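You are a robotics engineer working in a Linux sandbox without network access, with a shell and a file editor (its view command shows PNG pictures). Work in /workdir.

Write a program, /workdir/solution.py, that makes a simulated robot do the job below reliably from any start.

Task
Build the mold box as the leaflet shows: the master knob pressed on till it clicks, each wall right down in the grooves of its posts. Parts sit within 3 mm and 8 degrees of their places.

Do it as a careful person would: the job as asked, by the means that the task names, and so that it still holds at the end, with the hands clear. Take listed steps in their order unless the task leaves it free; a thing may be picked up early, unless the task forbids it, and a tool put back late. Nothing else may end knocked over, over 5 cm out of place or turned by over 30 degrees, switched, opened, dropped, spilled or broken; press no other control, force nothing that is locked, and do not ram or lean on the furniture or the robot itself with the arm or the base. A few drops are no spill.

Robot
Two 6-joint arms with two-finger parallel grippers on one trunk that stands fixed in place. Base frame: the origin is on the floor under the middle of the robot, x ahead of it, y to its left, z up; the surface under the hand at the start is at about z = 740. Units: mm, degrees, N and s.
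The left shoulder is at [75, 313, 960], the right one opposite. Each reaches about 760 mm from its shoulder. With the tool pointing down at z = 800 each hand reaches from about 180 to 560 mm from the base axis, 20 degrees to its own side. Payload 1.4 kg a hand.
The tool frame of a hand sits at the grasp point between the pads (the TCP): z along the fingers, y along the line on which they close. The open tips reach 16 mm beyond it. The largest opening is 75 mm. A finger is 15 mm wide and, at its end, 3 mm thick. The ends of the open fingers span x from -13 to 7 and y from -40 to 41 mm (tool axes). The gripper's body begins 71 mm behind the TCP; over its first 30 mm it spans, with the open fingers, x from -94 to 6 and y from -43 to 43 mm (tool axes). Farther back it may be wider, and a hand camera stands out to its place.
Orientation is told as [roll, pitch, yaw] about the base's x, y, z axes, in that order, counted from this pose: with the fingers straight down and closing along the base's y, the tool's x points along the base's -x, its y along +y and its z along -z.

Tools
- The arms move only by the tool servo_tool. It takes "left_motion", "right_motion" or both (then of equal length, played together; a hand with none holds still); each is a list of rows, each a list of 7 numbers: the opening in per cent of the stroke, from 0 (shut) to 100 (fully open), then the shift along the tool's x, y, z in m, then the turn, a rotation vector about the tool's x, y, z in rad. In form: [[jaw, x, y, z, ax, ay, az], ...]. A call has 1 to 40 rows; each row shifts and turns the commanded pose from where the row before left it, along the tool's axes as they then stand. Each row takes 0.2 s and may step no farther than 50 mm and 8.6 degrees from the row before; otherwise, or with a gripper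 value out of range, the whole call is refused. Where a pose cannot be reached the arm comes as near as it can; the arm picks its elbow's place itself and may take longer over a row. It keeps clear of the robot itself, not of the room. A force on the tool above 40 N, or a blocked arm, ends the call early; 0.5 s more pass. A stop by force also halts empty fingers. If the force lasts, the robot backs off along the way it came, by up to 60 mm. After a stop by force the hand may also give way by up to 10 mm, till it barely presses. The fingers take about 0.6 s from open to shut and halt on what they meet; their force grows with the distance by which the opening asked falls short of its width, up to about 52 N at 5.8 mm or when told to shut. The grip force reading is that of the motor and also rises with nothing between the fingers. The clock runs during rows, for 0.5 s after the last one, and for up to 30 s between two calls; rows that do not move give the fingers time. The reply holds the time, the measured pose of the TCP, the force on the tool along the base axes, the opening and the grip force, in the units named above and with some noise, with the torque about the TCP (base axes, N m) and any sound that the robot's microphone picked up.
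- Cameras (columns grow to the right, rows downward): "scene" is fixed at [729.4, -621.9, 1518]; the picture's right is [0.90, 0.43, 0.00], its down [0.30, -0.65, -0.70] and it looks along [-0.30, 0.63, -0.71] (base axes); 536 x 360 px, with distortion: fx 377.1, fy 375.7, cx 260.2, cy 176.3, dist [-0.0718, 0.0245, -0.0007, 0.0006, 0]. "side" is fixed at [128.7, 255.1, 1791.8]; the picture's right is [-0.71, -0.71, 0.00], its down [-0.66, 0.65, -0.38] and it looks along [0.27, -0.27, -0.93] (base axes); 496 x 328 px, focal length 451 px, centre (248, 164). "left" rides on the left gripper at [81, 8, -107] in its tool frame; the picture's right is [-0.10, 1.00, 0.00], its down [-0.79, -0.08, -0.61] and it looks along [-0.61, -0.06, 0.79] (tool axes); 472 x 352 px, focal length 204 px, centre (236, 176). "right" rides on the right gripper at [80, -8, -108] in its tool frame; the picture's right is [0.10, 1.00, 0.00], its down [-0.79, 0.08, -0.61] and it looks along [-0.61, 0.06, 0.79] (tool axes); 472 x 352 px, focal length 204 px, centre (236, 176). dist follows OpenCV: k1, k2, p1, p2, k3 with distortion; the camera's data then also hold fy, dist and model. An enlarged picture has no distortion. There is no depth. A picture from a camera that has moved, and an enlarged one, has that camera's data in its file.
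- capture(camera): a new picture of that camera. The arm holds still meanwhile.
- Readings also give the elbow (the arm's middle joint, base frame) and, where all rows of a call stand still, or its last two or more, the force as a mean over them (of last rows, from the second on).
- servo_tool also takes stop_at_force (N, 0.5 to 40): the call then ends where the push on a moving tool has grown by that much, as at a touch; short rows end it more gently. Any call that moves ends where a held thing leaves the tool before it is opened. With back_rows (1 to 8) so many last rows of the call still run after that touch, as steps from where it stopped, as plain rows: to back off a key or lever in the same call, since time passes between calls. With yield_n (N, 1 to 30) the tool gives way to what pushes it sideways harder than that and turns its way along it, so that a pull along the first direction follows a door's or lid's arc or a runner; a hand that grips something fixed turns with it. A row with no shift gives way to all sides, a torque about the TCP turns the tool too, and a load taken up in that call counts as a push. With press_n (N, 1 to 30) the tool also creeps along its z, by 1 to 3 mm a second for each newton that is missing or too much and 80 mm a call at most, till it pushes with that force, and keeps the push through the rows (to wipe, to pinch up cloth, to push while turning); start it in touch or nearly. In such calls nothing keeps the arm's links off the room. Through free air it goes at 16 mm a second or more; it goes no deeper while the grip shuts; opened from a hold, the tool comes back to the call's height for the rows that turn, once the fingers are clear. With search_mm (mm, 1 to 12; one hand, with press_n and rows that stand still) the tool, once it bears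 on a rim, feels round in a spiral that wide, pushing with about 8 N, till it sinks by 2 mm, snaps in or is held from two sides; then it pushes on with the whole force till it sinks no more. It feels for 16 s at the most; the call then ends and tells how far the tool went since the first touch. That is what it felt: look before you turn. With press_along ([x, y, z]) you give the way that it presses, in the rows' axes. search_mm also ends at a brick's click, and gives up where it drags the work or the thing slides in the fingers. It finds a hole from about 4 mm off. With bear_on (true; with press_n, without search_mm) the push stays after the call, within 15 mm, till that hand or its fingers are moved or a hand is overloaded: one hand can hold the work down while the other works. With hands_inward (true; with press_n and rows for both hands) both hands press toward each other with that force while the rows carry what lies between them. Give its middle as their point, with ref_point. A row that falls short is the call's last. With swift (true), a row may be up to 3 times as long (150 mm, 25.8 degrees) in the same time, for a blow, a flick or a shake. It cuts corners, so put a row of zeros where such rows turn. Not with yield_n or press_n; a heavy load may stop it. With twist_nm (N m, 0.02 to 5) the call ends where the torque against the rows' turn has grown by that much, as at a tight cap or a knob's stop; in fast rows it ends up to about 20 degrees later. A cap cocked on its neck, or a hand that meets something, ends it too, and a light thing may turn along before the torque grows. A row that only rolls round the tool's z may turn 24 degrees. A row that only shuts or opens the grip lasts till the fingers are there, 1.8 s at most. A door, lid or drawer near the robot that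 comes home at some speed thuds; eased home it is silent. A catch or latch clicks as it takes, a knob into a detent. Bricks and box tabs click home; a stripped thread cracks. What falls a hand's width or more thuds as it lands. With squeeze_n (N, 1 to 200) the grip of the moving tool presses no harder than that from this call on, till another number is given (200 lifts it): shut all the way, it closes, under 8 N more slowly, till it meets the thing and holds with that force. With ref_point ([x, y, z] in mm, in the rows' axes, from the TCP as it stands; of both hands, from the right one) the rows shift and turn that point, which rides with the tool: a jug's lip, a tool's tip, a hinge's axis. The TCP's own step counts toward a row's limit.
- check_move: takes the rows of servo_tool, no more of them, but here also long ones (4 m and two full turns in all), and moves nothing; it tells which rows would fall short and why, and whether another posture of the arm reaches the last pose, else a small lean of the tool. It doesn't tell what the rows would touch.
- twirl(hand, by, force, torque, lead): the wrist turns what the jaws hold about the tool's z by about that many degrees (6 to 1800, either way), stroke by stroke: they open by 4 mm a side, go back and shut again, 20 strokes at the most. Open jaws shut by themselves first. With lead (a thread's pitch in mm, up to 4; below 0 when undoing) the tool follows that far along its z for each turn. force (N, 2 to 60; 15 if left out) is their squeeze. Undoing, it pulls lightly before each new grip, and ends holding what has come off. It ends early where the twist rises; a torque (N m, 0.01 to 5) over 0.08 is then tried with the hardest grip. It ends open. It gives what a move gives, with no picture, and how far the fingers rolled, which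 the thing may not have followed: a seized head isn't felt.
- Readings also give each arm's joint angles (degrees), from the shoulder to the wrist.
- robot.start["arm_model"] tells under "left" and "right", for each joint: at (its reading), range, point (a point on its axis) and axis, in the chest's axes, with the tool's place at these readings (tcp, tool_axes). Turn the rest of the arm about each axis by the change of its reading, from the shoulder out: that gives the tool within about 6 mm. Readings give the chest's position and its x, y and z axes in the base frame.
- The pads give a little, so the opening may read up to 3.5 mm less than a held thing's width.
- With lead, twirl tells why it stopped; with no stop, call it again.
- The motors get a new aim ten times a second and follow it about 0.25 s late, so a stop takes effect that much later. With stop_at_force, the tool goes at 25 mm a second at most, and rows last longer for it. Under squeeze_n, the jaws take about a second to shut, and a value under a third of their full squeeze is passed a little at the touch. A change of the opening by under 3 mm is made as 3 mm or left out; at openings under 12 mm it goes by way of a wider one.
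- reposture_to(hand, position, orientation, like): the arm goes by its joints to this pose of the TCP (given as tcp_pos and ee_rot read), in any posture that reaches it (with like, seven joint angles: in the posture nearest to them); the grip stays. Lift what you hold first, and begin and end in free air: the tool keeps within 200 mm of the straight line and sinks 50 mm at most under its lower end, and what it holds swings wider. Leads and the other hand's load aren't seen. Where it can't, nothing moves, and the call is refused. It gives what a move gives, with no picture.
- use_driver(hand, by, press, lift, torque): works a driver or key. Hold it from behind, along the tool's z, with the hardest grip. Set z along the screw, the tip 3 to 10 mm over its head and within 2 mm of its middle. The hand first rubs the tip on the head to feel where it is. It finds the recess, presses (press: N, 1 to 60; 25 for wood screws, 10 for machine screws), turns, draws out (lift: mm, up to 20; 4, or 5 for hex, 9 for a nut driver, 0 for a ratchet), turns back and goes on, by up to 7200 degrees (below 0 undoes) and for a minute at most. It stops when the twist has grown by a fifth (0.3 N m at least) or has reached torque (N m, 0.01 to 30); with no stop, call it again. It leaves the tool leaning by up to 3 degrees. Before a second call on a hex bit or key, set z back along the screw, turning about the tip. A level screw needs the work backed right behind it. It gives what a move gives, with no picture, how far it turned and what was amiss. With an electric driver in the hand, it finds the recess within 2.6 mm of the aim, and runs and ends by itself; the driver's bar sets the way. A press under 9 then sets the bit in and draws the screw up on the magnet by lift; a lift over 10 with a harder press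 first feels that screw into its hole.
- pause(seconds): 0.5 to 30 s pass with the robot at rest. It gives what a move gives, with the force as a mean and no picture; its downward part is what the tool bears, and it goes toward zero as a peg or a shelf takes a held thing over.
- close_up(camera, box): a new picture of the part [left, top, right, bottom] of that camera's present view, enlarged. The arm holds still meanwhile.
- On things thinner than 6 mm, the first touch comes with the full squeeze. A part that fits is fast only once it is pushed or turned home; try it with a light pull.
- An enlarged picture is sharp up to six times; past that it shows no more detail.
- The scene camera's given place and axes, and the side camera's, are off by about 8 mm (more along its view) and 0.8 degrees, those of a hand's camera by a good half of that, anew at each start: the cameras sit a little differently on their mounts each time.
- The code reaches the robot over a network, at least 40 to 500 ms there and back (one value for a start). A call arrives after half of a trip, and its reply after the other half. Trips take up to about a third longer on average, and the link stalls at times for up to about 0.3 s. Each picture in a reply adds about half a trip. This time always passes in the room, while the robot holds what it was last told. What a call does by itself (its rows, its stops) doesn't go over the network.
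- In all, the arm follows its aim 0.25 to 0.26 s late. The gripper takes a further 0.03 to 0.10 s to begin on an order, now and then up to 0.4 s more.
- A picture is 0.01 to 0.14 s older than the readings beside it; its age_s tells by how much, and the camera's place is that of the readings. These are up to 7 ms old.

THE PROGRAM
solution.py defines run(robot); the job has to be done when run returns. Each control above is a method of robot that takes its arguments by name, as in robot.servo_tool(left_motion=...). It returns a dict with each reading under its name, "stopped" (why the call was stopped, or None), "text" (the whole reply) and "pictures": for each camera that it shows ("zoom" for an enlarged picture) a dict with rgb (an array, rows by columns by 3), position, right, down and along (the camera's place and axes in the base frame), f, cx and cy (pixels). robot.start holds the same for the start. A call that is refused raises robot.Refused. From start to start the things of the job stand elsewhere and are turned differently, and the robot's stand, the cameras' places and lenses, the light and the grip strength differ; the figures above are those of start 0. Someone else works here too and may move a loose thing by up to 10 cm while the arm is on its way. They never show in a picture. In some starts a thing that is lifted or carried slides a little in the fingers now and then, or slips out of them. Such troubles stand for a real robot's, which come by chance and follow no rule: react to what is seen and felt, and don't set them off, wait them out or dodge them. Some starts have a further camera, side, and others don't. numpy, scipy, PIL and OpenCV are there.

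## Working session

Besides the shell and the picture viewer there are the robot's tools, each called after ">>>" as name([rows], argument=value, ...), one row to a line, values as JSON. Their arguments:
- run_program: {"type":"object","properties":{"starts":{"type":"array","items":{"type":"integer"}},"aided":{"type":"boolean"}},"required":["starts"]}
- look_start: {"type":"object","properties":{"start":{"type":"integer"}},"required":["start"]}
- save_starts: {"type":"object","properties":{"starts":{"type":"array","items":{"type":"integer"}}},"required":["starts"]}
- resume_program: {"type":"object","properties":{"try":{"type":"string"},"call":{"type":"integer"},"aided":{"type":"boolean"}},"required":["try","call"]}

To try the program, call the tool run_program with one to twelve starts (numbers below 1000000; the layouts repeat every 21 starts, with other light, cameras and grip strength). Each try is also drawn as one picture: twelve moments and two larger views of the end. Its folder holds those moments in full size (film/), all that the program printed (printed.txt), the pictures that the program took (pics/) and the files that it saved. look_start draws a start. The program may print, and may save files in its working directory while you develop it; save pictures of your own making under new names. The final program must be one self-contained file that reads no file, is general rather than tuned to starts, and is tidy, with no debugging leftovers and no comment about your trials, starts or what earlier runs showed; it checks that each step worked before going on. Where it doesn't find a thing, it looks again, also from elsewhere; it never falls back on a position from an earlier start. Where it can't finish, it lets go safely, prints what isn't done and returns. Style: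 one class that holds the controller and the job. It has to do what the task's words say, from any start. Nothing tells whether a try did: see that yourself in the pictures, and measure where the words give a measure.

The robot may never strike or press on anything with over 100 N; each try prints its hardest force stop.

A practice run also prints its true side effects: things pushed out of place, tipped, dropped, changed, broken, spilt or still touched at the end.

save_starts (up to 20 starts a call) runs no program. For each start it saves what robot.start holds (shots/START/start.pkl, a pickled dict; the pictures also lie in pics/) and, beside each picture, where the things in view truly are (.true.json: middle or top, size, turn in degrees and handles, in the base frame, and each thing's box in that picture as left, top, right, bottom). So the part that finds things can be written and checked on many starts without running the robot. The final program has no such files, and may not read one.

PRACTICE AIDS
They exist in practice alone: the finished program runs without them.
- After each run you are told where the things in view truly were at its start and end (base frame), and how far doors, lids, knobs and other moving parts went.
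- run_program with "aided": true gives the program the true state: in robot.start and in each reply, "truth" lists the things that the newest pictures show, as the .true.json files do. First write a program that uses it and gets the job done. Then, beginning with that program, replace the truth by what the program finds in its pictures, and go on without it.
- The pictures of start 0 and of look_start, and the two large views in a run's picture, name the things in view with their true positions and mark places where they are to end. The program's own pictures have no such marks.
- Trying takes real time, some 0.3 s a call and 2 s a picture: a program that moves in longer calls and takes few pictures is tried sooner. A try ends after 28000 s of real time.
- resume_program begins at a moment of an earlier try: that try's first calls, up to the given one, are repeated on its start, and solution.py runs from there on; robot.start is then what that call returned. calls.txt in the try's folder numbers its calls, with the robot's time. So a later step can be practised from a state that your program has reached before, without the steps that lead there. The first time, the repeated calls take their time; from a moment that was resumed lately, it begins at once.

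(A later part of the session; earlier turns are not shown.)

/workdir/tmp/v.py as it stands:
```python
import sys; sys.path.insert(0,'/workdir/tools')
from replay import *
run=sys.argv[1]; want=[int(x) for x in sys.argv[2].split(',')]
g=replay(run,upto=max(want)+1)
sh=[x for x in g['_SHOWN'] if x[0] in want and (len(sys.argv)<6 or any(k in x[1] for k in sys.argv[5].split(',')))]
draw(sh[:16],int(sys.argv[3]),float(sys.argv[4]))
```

```bash
cd /workdir && cat src/f_see.py src/g_map.py src/h_plan.py src/i_hand.py
```

```text
    # -- Seeing -------------------------------------------------------------

    def look(self, arm, points=None):
        """A picture from a hand, enlarged about the points if any are given."""
        if points is None:
            picture = self.robot.capture(camera=arm.name)["pictures"][arm.name]
        else:
            frame = arm.frame._replace(pose=self.tool(arm) @ self.mount(arm))
            size = np.array(frame.tones.shape[1::-1], float)
            pixels = np.clip(project(frame, points), 0, size)
            half = size * np.clip((np.ptp(pixels, axis=0) / size).max(), 1 / 6, 1) / 2
            middle = np.clip((pixels.min(axis=0) + pixels.max(axis=0)) / 2, half, size - half)
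            frame_box = [float(edge) for edge in np.r_[middle - half, middle + half]]
            picture = self.robot.close_up(camera=arm.name, box=frame_box)["pictures"]["zoom"]
        return view_of(picture, self.tool(arm) @ self.mount(arm), arm.grey)

    def around(self, kind, pose, margin):
        return apply(pose, list(product(*zip(kind.low - margin, kind.high + margin))))

    def screens(self, arm, view, *without):
        """All that may hide something in a view, but for the things named."""
        shapes = []
        for hand in self.arms:
            tool = view.pose @ inverse(self.mount(arm)) if hand is arm else self.tool(hand)
            shapes.append(placed(hand_shape(self.opening(hand)), tool))
            if hand.held and hand.held not in without:
                shapes.append(placed(hand.held.kind.shape, tool @ hand.hold))
        return joined(shapes + [placed(kind.shape, pose) for kind, pose in self.obstacles(*without)])

    def sight_fingers(self, arm):
        """Finds how the camera sits on the hand, and what colour it gives the table."""
        picture = self.robot.capture(camera=arm.name)["pictures"][arm.name]["rgb"]
        rows, columns = picture.shape[:2]
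        arm.grey = np.median(picture[:rows // 3, columns // 8:-columns // 8], axis=(0, 1))
        hand = kind_of("hand", hand_shape(self.opening(arm)), "dark", (30, 130, 55), -30, probes=())
        view = self.look(arm, self.around(hand, self.tool(arm), 0))
        view = view._replace(pose=arm.frame.pose)
        fits = []
        for depth in (-12, -6, 0, 6, 12):
            pose = pose_of(view.pose[:3, 2] * depth)
            pose = shifted(pose, slide_to_match(view, hand.shape, pose, hand.colour, 40))
            fits.append(fit_shape([view], hand.shape, pose, believed(np.eye(4), 6, 0.3),
                                  spans=(12, 8, 5, 3, 2, 2), colour=hand.colour))
        fit = max(fits, key=merit_of)
        show("fingers", view, hand.shape, fit)  # DBG
        if fit.support < 0.6:
            return False
        arm.mount = inverse(fit.pose) @ arm.frame.pose
        return True

    def note_plate(self, arm, view, fit):
        """Learns from a sighting of the plate; returns the view from where it truly was taken."""
        angles = backward(arm.root, self.reading(arm))
        noise = 4 * np.linalg.inv(fit.information + believed(fit.pose, 50, 10)[1])
        self.sightings.append(SimpleNamespace(
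            arm=self.arms.index(arm), angles=angles, torques=gravity_torques(arm.root, angles),
            plate=inverse(view.pose) @ fit.pose, noise=noise + np.diag(MODEL_SPREAD ** 2)))
        log("plate", arm.name, round(fit.support, 2), fit.count, "miss", difference(fit.pose, self.plate.pose) * [1, 1, 1, 57.3, 57.3, 57.3], "sig", np.sqrt(np.diag(noise)) * [1, 1, 1, 57.3, 57.3, 57.3], level=1)  # DBG
        self.calibrate()
        return view._replace(pose=self.plate.pose @ inverse(fit.pose) @ view.pose)

    def find_plate(self, arm):
        """The first sighting of the plate by a hand."""
        wide = self.look(arm)
        screens = self.screens(arm, wide, self.plate)
        rests = [upright(UP * PLATE_HEIGHT, yaw) for yaw in range(-90, 90, 15)]
        tint = tint_of(wide, PLATE.colour)
        for _ in range(3):
            score, rough = sweep(wide, tint, PLATE, table_grid(8, 800), rests, screens)
            if score < 0.5:
                break
            blank(wide, tint, self.around(PLATE, rough, 0))
            guesses = [shifted(rest, rough[:3, 3] * [1, 1, 0] + UP * TABLE) for rest in rests]
            fit = best_fit(wide, PLATE, guesses, 30, 6, screens, 10)
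            if fit.support > 0.5:
                view = self.look(arm, self.around(PLATE, fit.pose, 25))
                fit = best_fit(view, PLATE, [fit.pose], 10, 4, screens, 6)
                show("first plate", view, PLATE.shape, fit, screens)  # DBG
            if fit.support > 0.7:
                if self.plate is None:
                    self.plate = self.add(PLATE, upright(np.r_[fit.pose[:2, 3], TABLE + PLATE_HEIGHT],
                                                         yaw_of(fit.pose)))
                if abs(wrapped(yaw_of(fit.pose) - yaw_of(self.plate.pose))) > 90:
                    fit = fit._replace(pose=fit.pose @ upright((0, 0, 0), 180))
                self.note_plate(arm, view, fit)
                return True
        return False

    def sight_plate(self, arm, rough=False):
        """A view of the plate from where it truly was taken, or None."""
        view = self.look(arm, self.around(PLATE, self.plate.pose, 25 if rough else 12))
        screens = self.screens(arm, view, self.plate)
        belief = believed(self.plate.pose, 4, 1)
        fit = fit_shape([view], PLATE.shape, self.plate.pose, belief, screens, (6, 4, 3, 2, 1.5))
        if rough or fit.support < 0.75:
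            fit = max(fit, best_fit(view, PLATE, [self.plate.pose], 15, 3, screens, 30), key=merit_of)
        show("plate", view, PLATE.shape, fit, screens)  # DBG
        return self.note_plate(arm, view, fit) if fit.support > 0.65 and fit.count > 40 else None

    def add(self, kind, pose, on=None):
        """Puts a thing on the map; its pose counts from the thing it is on, if any."""
        self.things.append(Thing(kind, pose, on))
        return self.things[-1]

    def forget(self, thing):
        self.things = [other for other in self.things if thing not in (other, other.on)]

    def known(self, kind):
        return [thing for thing in self.things if thing.kind is kind]

    def viewpoint(self, arm, target, yaw, tilt, distance):
        """A tool pose, within reach or None, whose camera sees the target beside the fingers."""
        axes = tool_axes(yaw, tilt)
        ray = np.array([-0.3, 0, 0.954])
        pose = pose_of(target - axes @ (arm.mount[:3, 3] + distance * ray), axes)
        return pose if leeway(self.angles_for(arm, pose)) > 2 else None

    def lookouts(self, arm):
        """Poses high over the near part of the table."""
        poses = [pose_of((x, y * arm.side, z), tool_axes(-yaw * arm.side, tilt))
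                 for x, y, z, yaw, tilt in ((400, 150, 1040, 15, 18), (430, 150, 1050, 15, 40),
                                            (340, 300, 990, 0, 3), (450, 330, 1040, 0, 25),
                                            (370, 60, 980, 35, 5), (400, 400, 1020, -25, 15))]
        return [pose for pose in poses if leeway(self.angles_for(arm, pose)) > 0]

    def learn_arm(self, arm):
        """Calibrates an arm on the plate, from far and from near."""
        for pose in self.lookouts(arm):
            self.travel(arm, pose)
            if self.sight_fingers(arm) and self.find_plate(arm):
                break
        else:
            raise Setback(f"the {arm.name} hand does not see the plate")
        away = self.plate.pose[:2, 3] - arm.root[:2, 3]
        heading, seen = np.degrees(np.arctan2(away[1], away[0])), 0
        for turn, tilt, distance in ((0, 25, 330), (40, 25, 310), (0, 35, 280), (-40, 25, 310),
                                     (0, 5, 330), (75, 15, 330), (-75, 15, 330)):
            pose = self.viewpoint(arm, self.plate.pose[:3, 3], heading + turn, tilt, distance)
            if pose is not None:
                self.travel(arm, pose)
                seen += self.sight_plate(arm, rough=True) is not None
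        if seen < 2:
            raise Setback(f"the {arm.name} arm could not be calibrated")
        for pose in self.lookouts(arm)[1::-1]:
            self.travel(arm, pose)
            if not self.known(LEAFLET):
                self.find_leaflet(arm)
            self.scan(arm)
        arm.learnt = True

    # -- Keeping the map ----------------------------------------------------

    def find_leaflet(self, arm):
        wide = self.look(arm)
        screens = self.screens(arm, wide)
        rests = [upright((0, 0, 0), yaw) for yaw in range(-60, 61, 5)]
        score, rough = sweep(wide, tint_of(wide, LEAFLET.colour), LEAFLET, table_grid(12, 1000),
                             rests, screens)
        if score > 0.7:
            fit = best_fit(wide, LEAFLET, [rough], (30, 30, 3), (0.7, 0.7, 10), screens, 20)
            show("leaflet", wide, LEAFLET.shape, fit, screens)  # DBG
            if fit.support > 0.6 and fit.count > 80:
                self.add(LEAFLET, upright(np.r_[fit.pose[:2, 3], TABLE], yaw_of(fit.pose)))

    def examine(self, arm, kind, guesses, mm, degrees, *without):
        """A close look at a thing on the table: its pose and whether its turn is sure, or None."""
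        view = self.look(arm, self.around(kind, guesses[0], 10 + mm))
        screens = self.screens(arm, view, *without)
        depth = np.linalg.norm(guesses[0][:3, 3] - view.pose[:3, 3])
        fit = best_fit(view, kind, guesses, (mm, mm, 1 + depth / 150), (0.7, 0.7, degrees), screens,
                       mm * view.f / depth)
        shown = shown_share(view, kind, fit.pose, screens) or 0.0
        show(f"{kind.name} {shown:.2f}", view, kind.shape, fit, screens)  # DBG
        if fit.support < 0.6 or fit.count < 30 or shown < 0.7:
            return None
        pose = by_notches(view, fit.pose, screens) if kind is POST else fit.pose
        return (fit.pose, False) if pose is None else (pose, True)

    def standing(self, pose):
        return upright(np.r_[pose[:2, 3], TABLE], yaw_of(pose))

    def scan(self, arm):
        """Brings the map up to date with what a hand sees from where it is."""
        wide = self.look(arm)
        for kind, count in ((HOLDER, 1), (KNOB, 1), (POST, 4)):
            tint = tint_of(wide, kind.colour)
            for thing in self.known(kind):
                pose = self.tool(arm) @ arm.hold if thing is arm.held else self.place_of(thing)
                shown = shown_share(wide, kind, pose, self.screens(arm, wide, thing))
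                if shown is not None and shown < 0.25 and not thing.on and thing is not arm.held:
                    log("gone", kind.name, pose[:3, 3], shown)  # DBG
                    self.forget(thing)
                else:
                    blank(wide, tint, self.around(kind, pose, 4))
            for _ in range(count + 2):
                if len(self.known(kind)) == count or not self.find(arm, kind, wide, tint):
                    break

    def find(self, arm, kind, wide, tint):
        """Examines the likeliest spot for a thing and rules it out; False if there is none."""
        yaws = {HOLDER: range(0, 180, 15), POST: range(0, 360, 15), KNOB: range(0, 45, 15)}[kind]
        rests = [upright((0, 0, 0), yaw) for yaw in yaws]
        score, rough = sweep(wide, tint, kind, table_grid(8 if kind is HOLDER else 4, 790),
                             rests if kind is HOLDER else rests[:1], self.screens(arm, wide))
        if score < 0.35:
            return False
        pose, sure = self.examine(arm, kind, [shifted(rest, rough[:3, 3]) for rest in rests],
                                  12, 10) or (rough, False)
        blank(wide, tint, self.around(kind, pose, 2))
        if sure and in_frame(wide, project(wide, self.around(kind, pose, 0))).all():
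            log("found", kind.name, pose[:3, 3], yaw_of(pose), round(score, 2))  # DBG
            thing = self.add(kind, self.standing(pose))
            if kind is HOLDER:
                self.fill_holder(arm, thing)
        return True

    def fill_holder(self, arm, holder):
        """Finds which way round the holder stands, and which walls are in it."""
        view = self.look(arm, self.around(HOLDER, shifted(holder.pose, UP * 20), 25))
        screens = self.screens(arm, view)
        ways = []
        for turn in (0, 180):
            pose = holder.pose @ upright((0, 0, 0), turn)
            pose = fit_shape([view], HOLDER.shape, pose, believed(pose, 4, 1), NOTHING, (6, 4, 2)).pose
            fits = []
            for y, kind in SLOTS:
                guess = pose @ pose_of((0, y, SLOT_FLOOR))
                fits.append(fit_shape([view], kind.shape, guess, believed(guess, 1, 1),
                                      joined([screens, placed(HOLDER.shape, pose)]), (3, 2)))
                show(f"in holder {turn}", view, kind.shape, fits[-1], screens)  # DBG
            ways.append((sum(map(merit_of, fits)), turn, fits))
        _, turn, fits = max(ways, key=lambda way: way[0])
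        log("holder ways", [(round(w[0]), [round(float(f.support), 2) for f in w[2]]) for w in ways])  # DBG
        holder.pose = holder.pose @ upright((0, 0, 0), turn)
        for (y, kind), fit in zip(SLOTS, fits):
            if fit.support > 0.4:
                self.add(kind, pose_of((0, y, SLOT_FLOOR)), holder)

    def all_found(self):
        return all(len(self.known(kind)) >= count for kind, count in
                   ((KNOB, 1), (POST, 4), (LONG_WALL, 2), (SHORT_WALL, 2)))

    def survey(self):
        """Looks from one lookout after another until every part is on the map."""
        for arm in self.arms[::-1]:
            for pose in self.lookouts(arm):
                if self.all_found():
                    return
                self.travel(arm, pose)
                self.scan(arm)

    # -- Planning -----------------------------------------------------------

    def strain(self, arm, tools):
        """What speaks against each tool pose, and the way down to it; infinite out of reach."""
        free = np.inf
        for height in (0, STAND_OFF + 15):
            raised = tools + pose_of(UP * height) - np.eye(4)
            angles = backward(arm.root, raised) - arm.errors[:6] - arm.errors[6:12] * USUAL_TORQUES
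            free = np.minimum(free, leeway(angles))
        camera = tools[:, :3, :3] @ arm.mount[:3, 3]
        steepness = np.degrees(np.arcsin(camera[:, 2] / np.linalg.norm(camera, axis=1)))
        cost = (np.maximum(18 - free, 0) / 10) ** 2 + ((steepness - 35) / 30) ** 2
        return np.where(free > 0.5, cost, np.inf)

    def grasp_costs(self, kind, poses, obstacles, spare):
        """The cost of each grasp by each arm, for each pose of a part, the jaws spare mm wider."""
        grasps = GRASPS[kind]
        tools = (poses[:, None] @ grasps.poses).reshape(-1, 4, 4)
        widths = np.tile(grasps.widths, len(poses))
        costs = np.array([self.strain(arm, tools) for arm in self.arms])
        for width in np.unique(widths):
            rows = np.flatnonzero(np.isfinite(costs).any(axis=0) & (widths == width))
            room = self.room(tools[rows], min(width + spare, FULL_OPENING), obstacles)
            costs[:, rows] += np.where(room > 1, (np.maximum(8 - room, 0) / 4) ** 2, np.inf)
        return costs.reshape(2, len(poses), -1).transpose(1, 0, 2) + grasps.drawbacks / 2

    def room(self, tools, opening, obstacles):
        """How much room the hand has at each pose and on its way down to it."""
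        fingers, body = hand_points(opening)
        room = np.full(len(tools), np.inf)
        for points, margin, heights in ((body, 4, (0,)), (fingers, 0, (0, 20))):
            for height in heights:
                free = room > 0
                raised = tools[free] + pose_of(UP * height) - np.eye(4)
                nearest = self.clearance(points, raised, obstacles, 8 + margin)
                room[free] = np.minimum(room[free], nearest - margin)
        return room

    def stages(self, obstacles):
        """Upright poses on free spots of the table, where a part can be taken anew."""
        x, y = np.meshgrid(np.arange(330, 520, 30), np.arange(-360, 361, 30))
        spots = np.c_[x.ravel(), y.ravel(), np.full(x.size, TABLE)]
        room = np.full(len(spots), 120.0)
        for kind, pose in obstacles:
            local = apply(inverse(pose), spots)[:, :2]
            outside = np.maximum(np.maximum(kind.low[:2] - local, local - kind.high[:2]), 0)
            room = np.minimum(room, np.linalg.norm(outside, axis=1))
        chosen = [spots[np.argmax(room - 0.15 * np.hypot(spots[:, 0] - 400, spots[:, 1] - y))]
                  for y in (-180, 0, 180)]
        return np.array([upright(spot, yaw) for spot in np.unique(chosen, axis=0)
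                         for yaw in range(0, 360, 30)])

    def destinations(self, kind, sites, thing=None):
        """For each site, the poses that a part may go to next and what each grasp costs from there.

        The site's own poses come first, then those on the table.
        """
        obstacles = self.obstacles(thing)
        stages = self.stages(obstacles)
        staged = self.grasp_costs(kind, stages, obstacles, PICK_SPARE)
        for site in sites:
            goals = self.plate.pose @ site.poses
            costs = self.grasp_costs(kind, goals, obstacles, RELEASE_SPARE)
            onward = (staged + costs.min(axis=0)).min(axis=(1, 2)) + REGRASP_COSTS[kind]
            yield (np.concatenate([goals, stages]),
                   np.concatenate([costs, staged + onward[:, None, None]]))

    def plan(self, step):
        """Matches the loose parts to the empty sites; returns the best move for a site of the step."""
        kind = step[0].kind
        sites = [site for other in STEPS for site in other
                 if site.kind is kind and not self.occupant(site)]
        loose = [thing for thing in self.known(kind) if thing.on is not self.plate]
        if not loose:
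            raise Setback(f"no {kind.name} is to be seen")
        picks = np.array([self.grasp_costs(kind, self.place_of(thing)[None], self.obstacles(thing),
                                           PICK_SPARE)[0] for thing in loose])
        onward = np.array([costs.min(axis=0) for _, costs in self.destinations(kind, sites)])
        costs = picks[:, None] + onward
        due = np.array([any(site is other for other in step) for site in sites])
        table = np.minimum(costs.min(axis=(2, 3)), 1e3) * np.where(due, 1.1, 1) - 2e3 * due
        row, column = min(zip(*linear_sum_assignment(table)), key=table.__getitem__)
        arm, grasp = np.unravel_index(costs[row, column].argmin(), picks.shape[1:])
        log("plan", kind.name, costs[row, column].min(), self.arms[arm].name, grasp)  # DBG
        if np.isinf(costs[row, column, arm, grasp]):
            raise Setback(f"no {kind.name} can be reached")
        return self.arms[arm], loose[row], grasp, sites[column]

    def occupant(self, site):
        for thing in self.known(site.kind):
            if thing.on is self.plate and gap(thing.pose, site.poses[0])[0] < 10:
                return thing
        return None

    # -- Fine moves ---------------------------------------------------------

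    def aim_for(self, arm, pose, force=(0, 0, 0), point=(0, 0, 0)):
        """The aim that holds the tool at a true pose while it bears on a point with a force."""
        _, points, axes = forward(arm.root, backward(arm.root, pose))
        torques = np.cross(axes, point - points) @ force / 1000
        angles = self.angles_for(arm, pose) + arm.lead + torques / STIFFNESS
        return forward(arm.root, np.clip(angles, *JOINT_LIMITS))[0]

    def come_down(self, arm, pose, afresh=False):
        """Comes to a true pose with every joint turning the way it will go on downwards.

        Friction then holds each joint back alike every time, and the lead that makes up for
        it is learnt.
        """
        angles = self.angles_for(arm, pose)
        way = angles - self.angles_for(arm, shifted(pose, UP * 15))
        way[[0, 4, 5]] = 4 * DEAD_BAND[[0, 4, 5]]
        if afresh:
            arm.lead = np.clip(way / 3, -DEAD_BAND, DEAD_BAND)
        above, *rest = [forward(arm.root, np.clip(angles + arm.lead - share * way, *JOINT_LIMITS))[0]
                        for share in (1, 0.7, 0.4, 0.15, 0, 0)]
        self.send(arm, self.line(arm, above) + [above] + rest)
        miss = angles - backward(arm.root, self.reading(arm))
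        log("come", difference(self.tool(arm), pose) * [1, 1, 1, 57.3, 57.3, 57.3], np.degrees(arm.lead), level=1)  # DBG
        if gap(self.tool(arm), pose)[0] > 15:
            raise Setback(f"the {arm.name} hand met something")
        arm.lead = arm.lead + (0.6 if afresh else 0.35) * miss

    def settle(self, arm, pose, within, afresh=False):
        for attempt in range(3):
            self.come_down(arm, pose, afresh and attempt == 0)
            miss = difference(self.tool(arm), pose)
            if np.linalg.norm(miss[:3] * [1, 1, 0.4]) < within:
                break

    def relax(self, arm):
        """Takes the load off whatever the hand bears on."""
        self.send(arm, [self.aim_for(arm, self.tool(arm))] * 2)

    def rise(self, arm, height):
        """Goes straight up."""
        start = self.tool(arm)
        angles = self.angles_for(arm, start)
        way = self.angles_for(arm, shifted(start, UP * 10)) - angles
        lead = backward(arm.root, arm.aim) - angles
        arm.lead = np.where(np.abs(way) > 0.002, np.sign(way) * DEAD_BAND, lead)
        steps = [step for step in (2, 6, 12, 20, 35, 50, 70) if step < height] + [height]
        self.send(arm, [self.aim_for(arm, shifted(start, UP * step)) for step in steps])
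        log("rise", difference(self.tool(arm), start) * [1, 1, 1, 57.3, 57.3, 57.3], level=1)  # DBG
```

```bash
cd /workdir && cat src/j_pick.py src/k_place.py src/z_run.py
```

```text
    # -- Taking a part ------------------------------------------------------

    def assembly(self, base, *without):
        """A thing and all that stands on it: the things, and their joint shape."""
        without += tuple(arm.held for arm in self.arms)
        parts = [thing for thing in self.things if thing.on is base and thing not in without]
        shape = joined([base.kind.shape] + [placed(part.kind.shape, part.pose) for part in parts])
        return [base] + parts, shape

    def sight_holder(self, arm, holder, pose, mm):
        things, shape = self.assembly(holder)
        view = self.look(arm, self.around(HOLDER, shifted(pose, UP * 20), 15 + mm))
        screens = self.screens(arm, view, *things)
        reach = 1.5 * mm * view.f / gap(view.pose, pose)[0]
        rough = best_fit(view, HOLDER, [pose], (mm, mm, 2), (0.5, 0.5, mm / 2), screens, reach).pose
        fit = max((fit_shape([view], shape, guess, believed(guess, (5, 5, 2), (0.5, 0.5, 2)), screens,
                             (10, 6, 4, 3, 2, 1.5)) for guess in (pose, rough)), key=merit_of)
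        show("holder", view, shape, fit, screens)  # DBG
        return fit.pose if fit.support > 0.55 and fit.count > 60 else None

    def sight_part(self, arm, thing, pose, reaches):
        """Where a loose part is, as the hand that is about to take it sees it.

        It is sought within each of the reaches in turn. The map is put right.
        """
        kind, base = thing.kind, thing.on or thing
        for mm in reaches:
            if thing.on:
                seen = self.sight_holder(arm, base, pose @ inverse(thing.pose), mm)
            else:
                turns = {POST: (0, 90, 180, 270), KNOB: (0, 15, -15)}[kind]
                seen, sure = self.examine(arm, kind, [pose @ upright((0, 0, 0), turn) for turn in turns],
                                          mm, 8, thing) or (None, True)
                if not sure or seen is not None and kind is KNOB:
                    period = 45 if kind is KNOB else 90
                    seen = upright(seen[:3, 3], yaw_of(pose) + wrapped(yaw_of(seen) - yaw_of(pose), period))
            if seen is not None:
                base.pose, seen = self.standing(seen), upright(seen[:3, 3], yaw_of(seen))
                log("part", kind.name, mm, difference(seen @ thing.pose if thing.on else seen, pose) * [1, 1, 1, 57.3, 57.3, 57.3])  # DBG
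                return seen @ thing.pose if thing.on else seen
        self.forget(base)
        raise Setback(f"the {kind.name} is not where it was")

    def fit_held(self, arm, views, tool, screens):
        """Fits the part in a hand, which may have slid down or swung between the pads."""
        kind, down = arm.held.kind, -tool[2, :3] * [1, 0, 1]
        best = Fit(tool @ arm.hold, np.zeros((6, 6)), 0.0, 0)
        for swing, slid in product((0, 7, -7, 14, -14), (0, 3, -3, 6, 9, 12, 15, 18, 22, -7)):
            hold = pose_of(down * slid, rotation([0, np.radians(swing), 0])) @ squared(arm.hold, kind)
            for turn in (0, 15, -15) if kind is KNOB else (0,):
                guess = tool @ hold @ upright((0, 0, 0), turn)
                fit = fit_shape(views, kind.shape, guess, believed_held(guess, tool, kind), screens,
                                (10, 6, 4, 3, 2, 2))
                best = max(best, fit, key=lambda fit: fit.support * (fit.count > 30))
            if best.support > 0.78:
                break
        return best

    def holding(self, arm):
        return abs(self.opening(arm) + 1 - GRASPS[arm.held.kind].widths[arm.grasp]) < 2.2

    def pick(self, arm, thing, grasp):
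        kind = thing.kind
        hand, width = GRASPS[kind].poses[grasp], GRASPS[kind].widths[grasp]
        arm.jaw = min(width + PICK_SPARE, FULL_OPENING)
        expected = self.place_of(thing)
        self.travel(arm, shifted(expected @ hand, UP * STAND_OFF))
        pose = self.sight_part(arm, thing, expected, (10, 30))
        if kind is KNOB:
            hand = upright((0, 0, 0), yaw_of(expected) - yaw_of(pose)) @ hand
        if max(gap(pose @ hand, expected @ hand) / np.array([20, 12])) > 1:
            raise Setback(f"the {kind.name} has been moved")
        self.come_down(arm, shifted(pose @ hand, UP * 30), afresh=True)
        self.settle(arm, pose @ hand, 1.5)
        expected, pose = pose, self.sight_part(arm, thing, pose, (3, 10))
        if max(gap(pose, expected) / np.array([8, 12])) > 1:
            raise Setback(f"the {kind.name} has been moved")
        if max(gap(self.tool(arm), pose @ hand)) > 2.0:
            self.settle(arm, pose @ hand, 1.5)
        self.set_jaw(arm, 0)
        log("grip", self.opening(arm), self.reply[arm.name + "_grasp_force"], difference(self.tool(arm), pose @ hand)[:3])  # DBG
        arm.held, arm.hold, arm.grasp = thing, squared(inverse(self.tool(arm)) @ pose, kind), grasp
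        if not self.holding(arm):
            raise Setback(f"the {kind.name} was missed")
        self.rise(arm, STAND_OFF)

    # -- Seeing the work on the plate ---------------------------------------

    def watch(self, arm, seat, entry):
        """Brings the other hand to where it sees a part's entry from the side."""
        watcher, kind = self.other(arm), arm.held.kind
        target = shifted(seat, UP * entry)
        tool = target @ inverse(arm.hold)
        limbs = [limb for z in (0, 40, -entry) for limb in self.limbs(arm, shifted(tool, UP * z))]
        screens = joined([placed(hand_shape(self.opening(arm)), tool)]
                         + [placed(thing.shape, pose) for thing, pose in self.obstacles() + limbs[1:3]
                            if thing not in WALLS])
        corners = apply(target, [(x * kind.high[0], 0, z) for x in (-0.8, 0.8) for z in (2, 15)])
        points, options = np.vstack(hand_points(FULL_OPENING)), []
        for yaw, tilt, distance in product(range(-150, 151, 15), (0, 15, 30, 45), (270, 330, 400)):
            pose = self.viewpoint(watcher, target[:3, 3], yaw, tilt, distance)
            if pose is not None:
                eye = apply(pose, watcher.mount[:3, 3])
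                facing = abs((eye - target[:3, 3]) @ tool[:3, 1]) / distance
                room = self.clearance(points, pose[None], self.obstacles() + limbs, 70)[0]
                if room > 35:
                    options.append((facing + room / 200 - distance / 1000
                                    - hidden(corners, eye, screens.solids).mean(), pose))
        log("watch", len(options), max([o[0] for o in options] + [-9]))  # DBG
        for _, pose in sorted(options, key=lambda option: -option[0])[:5]:
            if self.way(watcher, pose):
                return self.fly(watcher, pose)

    def sight_site(self, points, *without):
        """The hands' views of the points, each camera placed by the plate and what stands on it."""
        things, shape = self.assembly(self.plate, *without)
        views = {}
        for arm in self.arms:
            if np.linalg.norm(apply(self.tool(arm), arm.mount[:3, 3]) - points.mean(axis=0)) > 450:
                continue
            view = self.look(arm, points)
            screens = self.screens(arm, view, *things)
            fit = fit_shape([view], shape, self.plate.pose, believed(self.plate.pose, 3, 0.4),
                            screens, (8, 5, 3, 2, 1.5))
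            if fit.support < 0.6:
                fit = max(fit, fit_shape([view], shape, self.plate.pose,
                                         believed(self.plate.pose, 6, 0.6), screens,
                                         (24, 16, 10, 6, 4, 3, 2, 1.5)), key=merit_of)
            show("site", view, shape, fit, screens)  # DBG
            log("site", arm.name, difference(fit.pose, self.plate.pose) * [1, 1, 1, 57.3, 57.3, 57.3], round(fit.support, 2), fit.count, level=1)  # DBG
            if fit.support > 0.5 and fit.count > 60:
                views[arm.name] = view._replace(pose=self.plate.pose @ inverse(fit.pose) @ view.pose)
        return views

    def sight_held(self, arm):
        """Where the part in a hand truly is over the plate."""
        thing = arm.held
        views = self.sight_site(self.around(thing.kind, shifted(self.tool(arm) @ arm.hold, UP * -15), 25))
        if arm.name not in views:
            raise Setback(f"the {arm.name} hand does not see the plate")
        tool = views[arm.name].pose @ inverse(self.mount(arm))
        screens = self.screens(arm, views[arm.name], thing)
        fit = self.fit_held(arm, list(views.values()), tool, screens)
        for view in views.values(): show("both", view, thing.kind.shape, fit, screens)  # DBG
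        log("both", difference(inverse(tool) @ fit.pose, arm.hold) * [1, 1, 1, 57.3, 57.3, 57.3], difference(inverse(tool) @ fit.pose, squared(inverse(tool) @ fit.pose, thing.kind))[[1, 3, 5]] * [1, 57.3, 57.3], round(fit.support, 2), fit.count, len(views))  # DBG
        if fit.support < 0.55:
            raise Setback(f"the {thing.kind.name} in the hand is not seen well")
        arm.hold = inverse(tool) @ fit.pose
        return fit.pose

    def feel_seat(self, arm, seat):
        """The seat, where the readings of the arm that holds its part would have it."""
        pose = self.sight_held(arm)
        if arm.held.kind is KNOB:
            seat = upright(seat[:3, 3], yaw_of(pose))
        log("over", difference(inverse(seat) @ pose, np.eye(4)) * [1, 1, 1, 57.3, 57.3, 57.3])  # DBG
        return self.tool(arm) @ arm.hold @ inverse(pose) @ seat

    def height_seen(self, thing):
        """How high a part on the plate stands over its seat, or None if it is not there."""
        seat = self.place_of(thing)
        views = self.sight_site(self.around(thing.kind, seat, 25), thing)
        if not views:
            raise Setback("the plate is not to be seen")
        screens = joined([placed(hand_shape(self.opening(arm)), self.tool(arm)) for arm in self.arms]
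                         + [placed(kind.shape, pose) for kind, pose in self.obstacles(thing)])
        guesses = [shifted(seat, UP * z) for z in (0, 4, 8, 12, 18, 25, 32, 40)]
        fit = max((fit_shape(list(views.values()), thing.kind.shape, guess,
                             believed(guess, (1, 1, 3), 1.5), screens, (6, 4, 3, 2, 2))
                   for guess in guesses), key=merit_of)
        for view in views.values(): show("left", view, thing.kind.shape, fit, screens)  # DBG
        log("stands", thing.kind.name, difference(fit.pose, seat) * [1, 1, 1, 57.3, 57.3, 57.3], round(fit.support, 2), fit.count, len(views))  # DBG
        return fit.pose[2, 3] - seat[2, 3] if fit.support > 0.5 else None

    # -- Putting a part in its place ----------------------------------------

    def offset(self, arm, seat):
        """Where the held part's foot is, counted from a seat."""
        return (inverse(seat) @ self.tool(arm) @ arm.hold)[:3, 3]

    def line_up(self, arm, seat, height):
        """Brings the held part to a height over its seat; returns the seat as the arm feels it."""
        felt = self.feel_seat(arm, seat)
        for attempt in range(3):
            goal = shifted(felt, UP * height) @ inverse(arm.hold)
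            self.come_down(arm, goal, afresh=attempt == 0)
            self.come_down(arm, goal)
            felt = self.feel_seat(arm, seat)
            if max(gap(shifted(felt, UP * height) @ inverse(arm.hold), goal)) < 2:
                break
        self.come_down(arm, shifted(felt, UP * height) @ inverse(arm.hold))
        return felt

    def bear(self, arm, seat, places, forces=((0, 0, 0),)):
        """Takes the held part's foot through places, or has it push with forces.

        These count from the seat, as does the place where the foot ends.
        """
        self.send(arm, [self.aim_for(arm, seat @ pose_of(place) @ inverse(arm.hold),
                                     seat[:3, :3] @ force, apply(seat, place))
                        for place in places for force in np.array(forces, float)])
        log("bear", np.array(places[-1]), np.array(forces[-1]), self.offset(arm, seat), self.reply[arm.name + "_contact_force"])  # DBG
        return self.offset(arm, seat)

    def lower(self, arm, seat, top, bottom):
        heights = np.linspace(top, bottom, int((top - bottom) / 2.5) + 2)[1:]
        return self.bear(arm, seat, heights[:, None] * UP)

    def enter(self, arm, seat, entry):
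        """Lets the part down onto its rim, and slides it about there till it sinks."""
        now = self.lower(arm, seat, entry + 5, entry - 4)
        free = np.array([arm.held.kind not in WALLS, 1, 0])
        push, swell = 0.0, np.sin(np.linspace(0, np.pi, 13))[1:, None]
        for attempt in range(10):
            if now[2] < entry - 3.5 or np.hypot(*now[:2]) > 7:
                break
            target = np.array([np.cos(2.4 * attempt), np.sin(2.4 * attempt), 0]) * attempt / 8
            way = (target - now) * free
            distance, before = np.linalg.norm(way), now
            now = self.bear(arm, seat, [target * free + UP * (entry - 1)],
                            swell * way / distance * push - 2.5 * UP)
            short = (now - before) @ way / distance < distance + 0.5
            push = max(push + (0.3 if short else -0.15), 1.0)

    def slide_down(self, arm, seat):
        """Slides a part that has entered down as far as it goes, with a wiggle at the end."""
        height, before = self.offset(arm, seat)[2], np.inf
        while 2 < height < before - 3:
            height, before = self.lower(arm, seat, height, max(height - 12, -1))[2], height
        turns = np.linspace(0, 4 * np.pi, 17)
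        swell = np.sin(turns / 4)[:, None]
        self.bear(arm, seat, [UP * height], swell * np.c_[np.cos(turns), np.sin(turns), [-6] * 17])

    def snap_on(self, arm, seat):
        """Presses the knob harder and harder till it clicks, leaning the push as the arm bears it best."""
        outward = (seat[:3, 3] - arm.root[:3, 3]) * [1, 1, 0]
        way = seat[:3, :3].T @ (0.4 * outward / np.linalg.norm(outward) - UP)
        force = 0.0
        try:
            while not self.snapped and force < 45:
                forces = np.linspace(force, max(force + 3, 12), 5)[1:]
                force = forces[-1]
                self.bear(arm, seat, [(0, 0, 0)], forces[:, None] * way)
            self.bear(arm, seat, [(0, 0, 0)], np.linspace(force, 0, 7)[1:, None] * way)
        except Setback:
            if not self.snapped:
                raise
        return self.snapped

    def insert(self, arm, site, seat):
        """Brings the held part right down on its seat."""
        kind = arm.held.kind
        for _ in range(4):
            self.snapped = False
            self.enter(arm, self.line_up(arm, seat, site.entry + 5), site.entry)
            for attempt in range(4):
                felt = self.feel_seat(arm, seat)
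                foot = self.offset(arm, felt)
                if attempt == 0 and (foot[2] > site.entry - 2.5 or np.hypot(*foot[:2]) > 3.5):
                    break
                if kind is KNOB and foot[2] < 3.5:
                    if self.snap_on(arm, felt):
                        return
                    break
                if 0 < attempt and foot[2] < SEATED * attempt:
                    return
                self.slide_down(arm, felt)
            log("blocked", foot)  # DBG
            self.relax(arm)
            self.rise(arm, site.entry + 20 - foot[2])
        raise Setback(f"the {kind.name} does not go in")

    def let_go(self, arm):
        self.relax(arm)
        self.set_jaw(arm, self.opening(arm) + RELEASE_SPARE + 1)
        arm.held = None
        self.rise(arm, STAND_OFF)

    def set_down(self, arm, seat):
        """Stands the held part on the table."""
        thing, goal = arm.held, seat @ inverse(arm.hold)
        self.travel(arm, shifted(goal, UP * 25))
        self.settle(arm, shifted(goal, UP * 6), 1.5, afresh=True)
        self.send(arm, [self.aim_for(arm, shifted(goal, UP * z)) for z in (3, 0, -2, -4)])
        thing.pose, thing.on = seat, None
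        self.let_go(arm)

    def place(self, arm, site):
        thing = arm.held
        (poses, costs), = self.destinations(thing.kind, [site], thing)
        index = costs[:, self.arms.index(arm), arm.grasp].argmin()
        seat = poses[index]
        if index >= len(site.poses):
            return self.set_down(arm, seat)
        if thing.kind is KNOB:
            seat = seat @ upright((0, 0, 0), yaw_of(GRASPS[KNOB].poses[arm.grasp] @ arm.hold))
        self.travel(arm, shifted(seat @ inverse(arm.hold), UP * (site.entry + 25)))
        self.watch(arm, seat, site.entry)
        self.insert(arm, site, seat)
        if thing.kind is KNOB:
            seat = upright(seat[:3, 3], yaw_of(self.tool(arm) @ arm.hold))
        thing.pose, thing.on = inverse(self.plate.pose) @ seat, self.plate
        self.let_go(arm)
        self.height_seen(thing)

    # -- The job ------------------------------------------------------------

    def recover(self):
        """Brings both hands into free air, and the map up to date."""
        for arm in self.arms:
            if arm.held and not self.holding(arm):
                log("LOST", arm.held.kind.name, self.tool(arm)[:3, 3], self.opening(arm))  # DBG
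                self.forget(arm.held)
                self.let_go(arm)
            if self.tool(arm)[2, 3] < TABLE + 110:
                self.rise(arm, STAND_OFF)

    def empty_sites(self):
        """The empty sites of the first step that has any."""
        steps = ([site for site in step if not self.occupant(site)] for step in STEPS)
        return next(filter(None, steps), [])

    def progress(self):
        return sum(thing.on is self.plate for thing in self.things) if self.plate else 0

    def advance(self):
        """Does the next thing that is due."""
        for arm in self.arms:
            if not arm.learnt:
                return self.learn_arm(arm)
            if arm.held:
                return self.place(arm, arm.site)
        if self.empty_sites():
            self.survey()
            arm, thing, grasp, arm.site = self.plan(self.empty_sites())
            self.pick(arm, thing, grasp)
        else:
            self.finished = True

    def build(self):
        setbacks, troubled = [], False
        while not self.finished and setbacks.count(self.progress()) < PATIENCE:
            try:
                if troubled:
                    self.recover()
                troubled = False
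                checkpoint(self)  # DBG
                self.advance()
            except Setback as setback:
                log("SETBACK", setback)  # DBG
                setbacks.append(self.progress())
                troubled = True
        print("setbacks", setbacks, self.finished)  # DBG
        for arm in self.arms:
            self.park(arm)


def run(robot):
    MoldBox(robot).build()
```

```bash
cd /workdir && cat tools/devtail.py tools/build.py tools/replay.py tools/lg.sh tools/sm.sh tools/v.py ed.py tools/ed.py 2>/dev/null; ls; ls exp
```

```text
import pickle as _pickle, traceback as _traceback, time as _time
np.set_printoptions(precision=2, suppress=True, linewidth=220)
STORE = {}; _LOG = []; _CALLS = []; _SHOWN = []; REPLAY = False
def log(*a, level=0):
    _LOG.append(f"{level} [{len(_CALLS)}] " + " ".join(str(np.round(x, 2)) if isinstance(x, float) else str(x) for x in a))
def show(name, view, shape, fit, screens=NOTHING):
    log("fit", name, round(float(fit.support), 2), fit.count, level=2)
    if REPLAY: _SHOWN.append((len(_CALLS), name, view, shape, fit, screens))
class _Recorder:
    def __init__(s, robot):
        s._r = robot; s.start = robot.start; s.Refused = robot.Refused
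    def __getattr__(s, name):
        def call(**kw):
            try: r = getattr(s._r, name)(**kw)
            except s.Refused as e:
                _CALLS.append((name, kw, str(e))); raise
            _CALLS.append((name, kw, r)); return r
        return call
_real_run = run
def run(robot):
    t0 = _time.process_time()
    try: _real_run(_Recorder(robot))
    except Exception:
        log(_traceback.format_exc()); print("EXC", _traceback.format_exc()[-160:])
    log("cpu", _time.process_time() - t0)
    if not REPLAY:
        _pickle.dump((dict(robot.start), _CALLS), open("calls.pkl", "wb"))
        _pickle.dump({k: (tuple(tuple(x) if isinstance(x, View) else x for x in v) if isinstance(v, tuple) else v) for k, v in STORE.items()}, open("store.pkl", "wb"))
        open("log.txt", "w").write("\n".join(_LOG) + "\n")

def remarks(reply):
    return [l for l in reply["text"].splitlines() if not l.startswith(("left_", "right_", "time", "chest", "left joints", "right joints", "stops so far"))]

MARKS = {}; RESUME = globals().get("RESUME")
_KINDS = {k.name: k for k in globals().values() if isinstance(k, Kind)}
def _pack(x, things):
    if isinstance(x, Kind): return ("@kind", x.name)
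    if isinstance(x, Thing):
        if not any(x is t for t in things): things.append(x)
        return ("@thing", [x is t for t in things].index(True))
    if isinstance(x, View): return ("@view", x.tones.shape, x.pose, x.f, x.centre)
    if isinstance(x, SimpleNamespace): return ("@ns", _pack(vars(x), things))
    if isinstance(x, dict): return ("@dict", [(_pack(k, things), _pack(v, things)) for k, v in x.items()])
    if isinstance(x, (list, tuple, set)): return ("@" + type(x).__name__, [_pack(v, things) for v in x])
    return x
def _unpack(x, things):
    if not isinstance(x, tuple): return x
    if x[0] == "@kind": return _KINDS[x[1]]
    if x[0] == "@thing": return things[x[1]]
    if x[0] == "@view": return View(np.zeros(x[1], np.float32), *x[2:])
    if x[0] == "@Site":
        kind, poses, _ = (_unpack(v, things) for v in x[1])
        return [s for step in STEPS for s in step if s.kind is kind and np.allclose(s.poses[0], poses[0])][0]
    if x[0] == "@ns": return SimpleNamespace(**_unpack(x[1], things))
    if x[0] == "@dict": return {_unpack(k, things): _unpack(v, things) for k, v in x[1]}
    return {"@list": list, "@tuple": tuple, "@set": set}[x[0]](_unpack(v, things) for v in x[1])
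def checkpoint(job):
    things = []; state = _pack({k: v for k, v in vars(job).items() if k not in ("robot", "reply")}, things)
    bodies = []
    while len(bodies) < len(things): bodies.append(_pack(vars(things[len(bodies)]), things))
    at = len(_CALLS) + (RESUME[0] if RESUME else 0)
    MARKS[at] = _pickle.dumps((state, bodies, {k: v for k, v in job.reply.items() if k != "pictures"})); log("checkpoint", at)
    if not REPLAY: _pickle.dump(MARKS, open("marks.pkl", "wb"))
def restore(job, robot, blob):
    state, bodies, reply = _pickle.loads(blob)
    things = [Thing.__new__(Thing) for _ in bodies]
    for t, b in zip(things, bodies): vars(t).update(_unpack(b, things))
    vars(job).update(_unpack(state, things)); job.robot, job.reply = robot, reply
if RESUME:
    import base64 as _b64, zlib as _zlib
    MoldBox.__init__ = lambda self, robot: restore(self, robot, _zlib.decompress(_b64.b64decode(RESUME[1])))
import sys,glob
final='final' in sys.argv
extra=[a for a in sys.argv[1:] if a.endswith('.py')]
t=''.join(open(n).read() for n in sorted(glob.glob('/workdir/src/[a-z]_*.py')))
if final: t=''.join(l for l in t.splitlines(True) if not l.rstrip().endswith('# DBG'))
else:
    for a in sys.argv[1:]:
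        if a.startswith('resume='):
            import pickle,base64,zlib
            run,call=a[7:].split(':'); d=sorted(glob.glob(f'/workdir/runs/{run}*'))[-1]
            t+=f"\nRESUME = ({call}, {base64.b64encode(zlib.compress(pickle.load(open(d+'/marks.pkl','rb'))[int(call)]))!r})\n"
    t+=''.join('\n'+open(e).read() for e in extra)+open('/workdir/tools/devtail.py').read()
open('/workdir/solution.py','w').write(t); compile(t,'solution.py','exec'); print(len(t.splitlines()),'lines')
"""replay(run, own=True, upto=None): runs that run's solution (or the current one) on its recorded replies."""
import sys; sys.path.insert(0,'/workdir/tools')
from dev import *
class End(BaseException): pass
class Fake:
    class Refused(Exception): pass
    def __init__(s,start,calls,upto): s.start=start; s.calls=calls[:upto]; s.i=0
    def __getattr__(s,name):
        def call(**kw):
            if s.i>=len(s.calls) or s.calls[s.i][0]!=name: raise End(s.i)
            r=s.calls[s.i][2]; s.i+=1
            if isinstance(r,str): raise s.Refused(r)
            return r
        return call
def rundir(run): return sorted(glob.glob(f'/workdir/runs/*{run}') or glob.glob(f'/workdir/runs/{run}_*'))[-1]
def replay(run,own=True,upto=None,patch=None):
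    d=rundir(run); start,calls=pickle.load(open(d+'/calls.pkl','rb'))
    g={}; f=d+'/solution.py' if own else '/workdir/solution.py'; exec(compile(open(f).read(),f,'exec'),g); g['REPLAY']=True
    init=g['MoldBox'].__init__
    def keep(self,robot): g['job']=self; init(self,robot)
    g['MoldBox'].__init__=keep
    if patch: patch(g)
    try: g['run'](Fake(start,calls,upto))
    except End as e: print('replay ended at call',e,'of',len(calls))
    return g
def draw(shown,cols=4,s=1.0,plain=False):
    sheet([cv2.resize(rgb_of(v),None,fx=s,fy=s,interpolation=cv2.INTER_CUBIC) if plain else overlay(v,placed(sh,f.pose),scr,s=s) for i,n,v,sh,f,scr in shown],cols,labels=[f'{i} {n} {f.support:.2f} {f.count}' for i,n,v,sh,f,scr in shown])
if __name__=='__main__':
    # replay.py RUN FIRST LAST [name filter] [cols] [scale]
    a=sys.argv; g=replay(a[1],upto=int(a[3])+1)
    sh=[x for x in g['_SHOWN'] if int(a[2])<=x[0]<=int(a[3]) and (len(a)<5 or any(k in x[1] for k in a[4].split(',')))]
    print(len(sh),'fits'); draw(sh[-16:],int(a[5]) if len(a)>5 else 4,float(a[6]) if len(a)>6 else 1.0)
#!/bin/bash
# lg.sh RUN FROM TO [maxlevel]
f=$(ls -d /workdir/runs/*$1* | tail -1)/log.txt
awk -v a=$2 -v b=$3 -v m=${4:-0} '{ if ($2 ~ /^\[[0-9]+\]$/) {n=substr($2,2,length($2)-2)+0; show=(n>=a && n<=b && $1<=m); if (show) {$1=""; print substr($0,2,260)}} else if (show) print substr($0,1,200) }' $f
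#!/bin/bash
# sm.sh RUN starts... : setbacks etc.
r=$1; shift
for s in "$@"; do echo "== $s"; grep -E "SETBACK|LOST|REFUSED|gone|blocked|Error|holder ways|found holder|remark" runs/${r}_start$s/log.txt | grep -v "heard: snap" | cut -c3-${W:-150} | head -${N:-14}; done
import sys; sys.path.insert(0,'/workdir/tools')
from replay import *
out=[]
for a in sys.argv[3:]:
    run,calls,*flt=a.split(':'); want=[int(x) for x in calls.split(',')]
    g=replay(run,upto=max(want)+1)
    out+=[(f'{run[9:]}/{x[0]}',)+x[1:] for x in g['_SHOWN'] if x[0] in want and (not flt or x[1].startswith(flt[0]))]
draw(out[:20],int(sys.argv[1]),float(sys.argv[2]))
def sub(f,a,b):
    f='/workdir/src/'+f if '/' not in f else f
    s=open(f).read(); assert s.count(a)==1,(f,a[:60],s.count(a)); open(f,'w').write(s.replace(a,b))
def cut(f,a,b,new):
    """replace from a up to (not including) b (or the end)"""
    f='/workdir/src/'+f if '/' not in f else f
    s=open(f).read(); assert s.count(a)==1,(f,a,s.count(a)); i=s.index(a); j=len(s) if b is None else s.index(b,i+1); open(f,'w').write(s[:i]+new+s[j:])
exp
pics
runs
shots
solution.py
src
start0
tmp
tools
base.py
e1.py
e2.py
e3.py
e4.py
e5.py
e6.py
k1.py
k2.py
k3.py
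k4.py
m1.py
m10.py
m11.py
m12.py
m13.py
m14.py
m15.py
m16.py
m17.py
m18.py
m2.py
m3.py
m4.py
m5.py
m6.py
m7.py
m8.py
m9.py
x1.py
x2.py
x3.py
x4.py
x5.py
```

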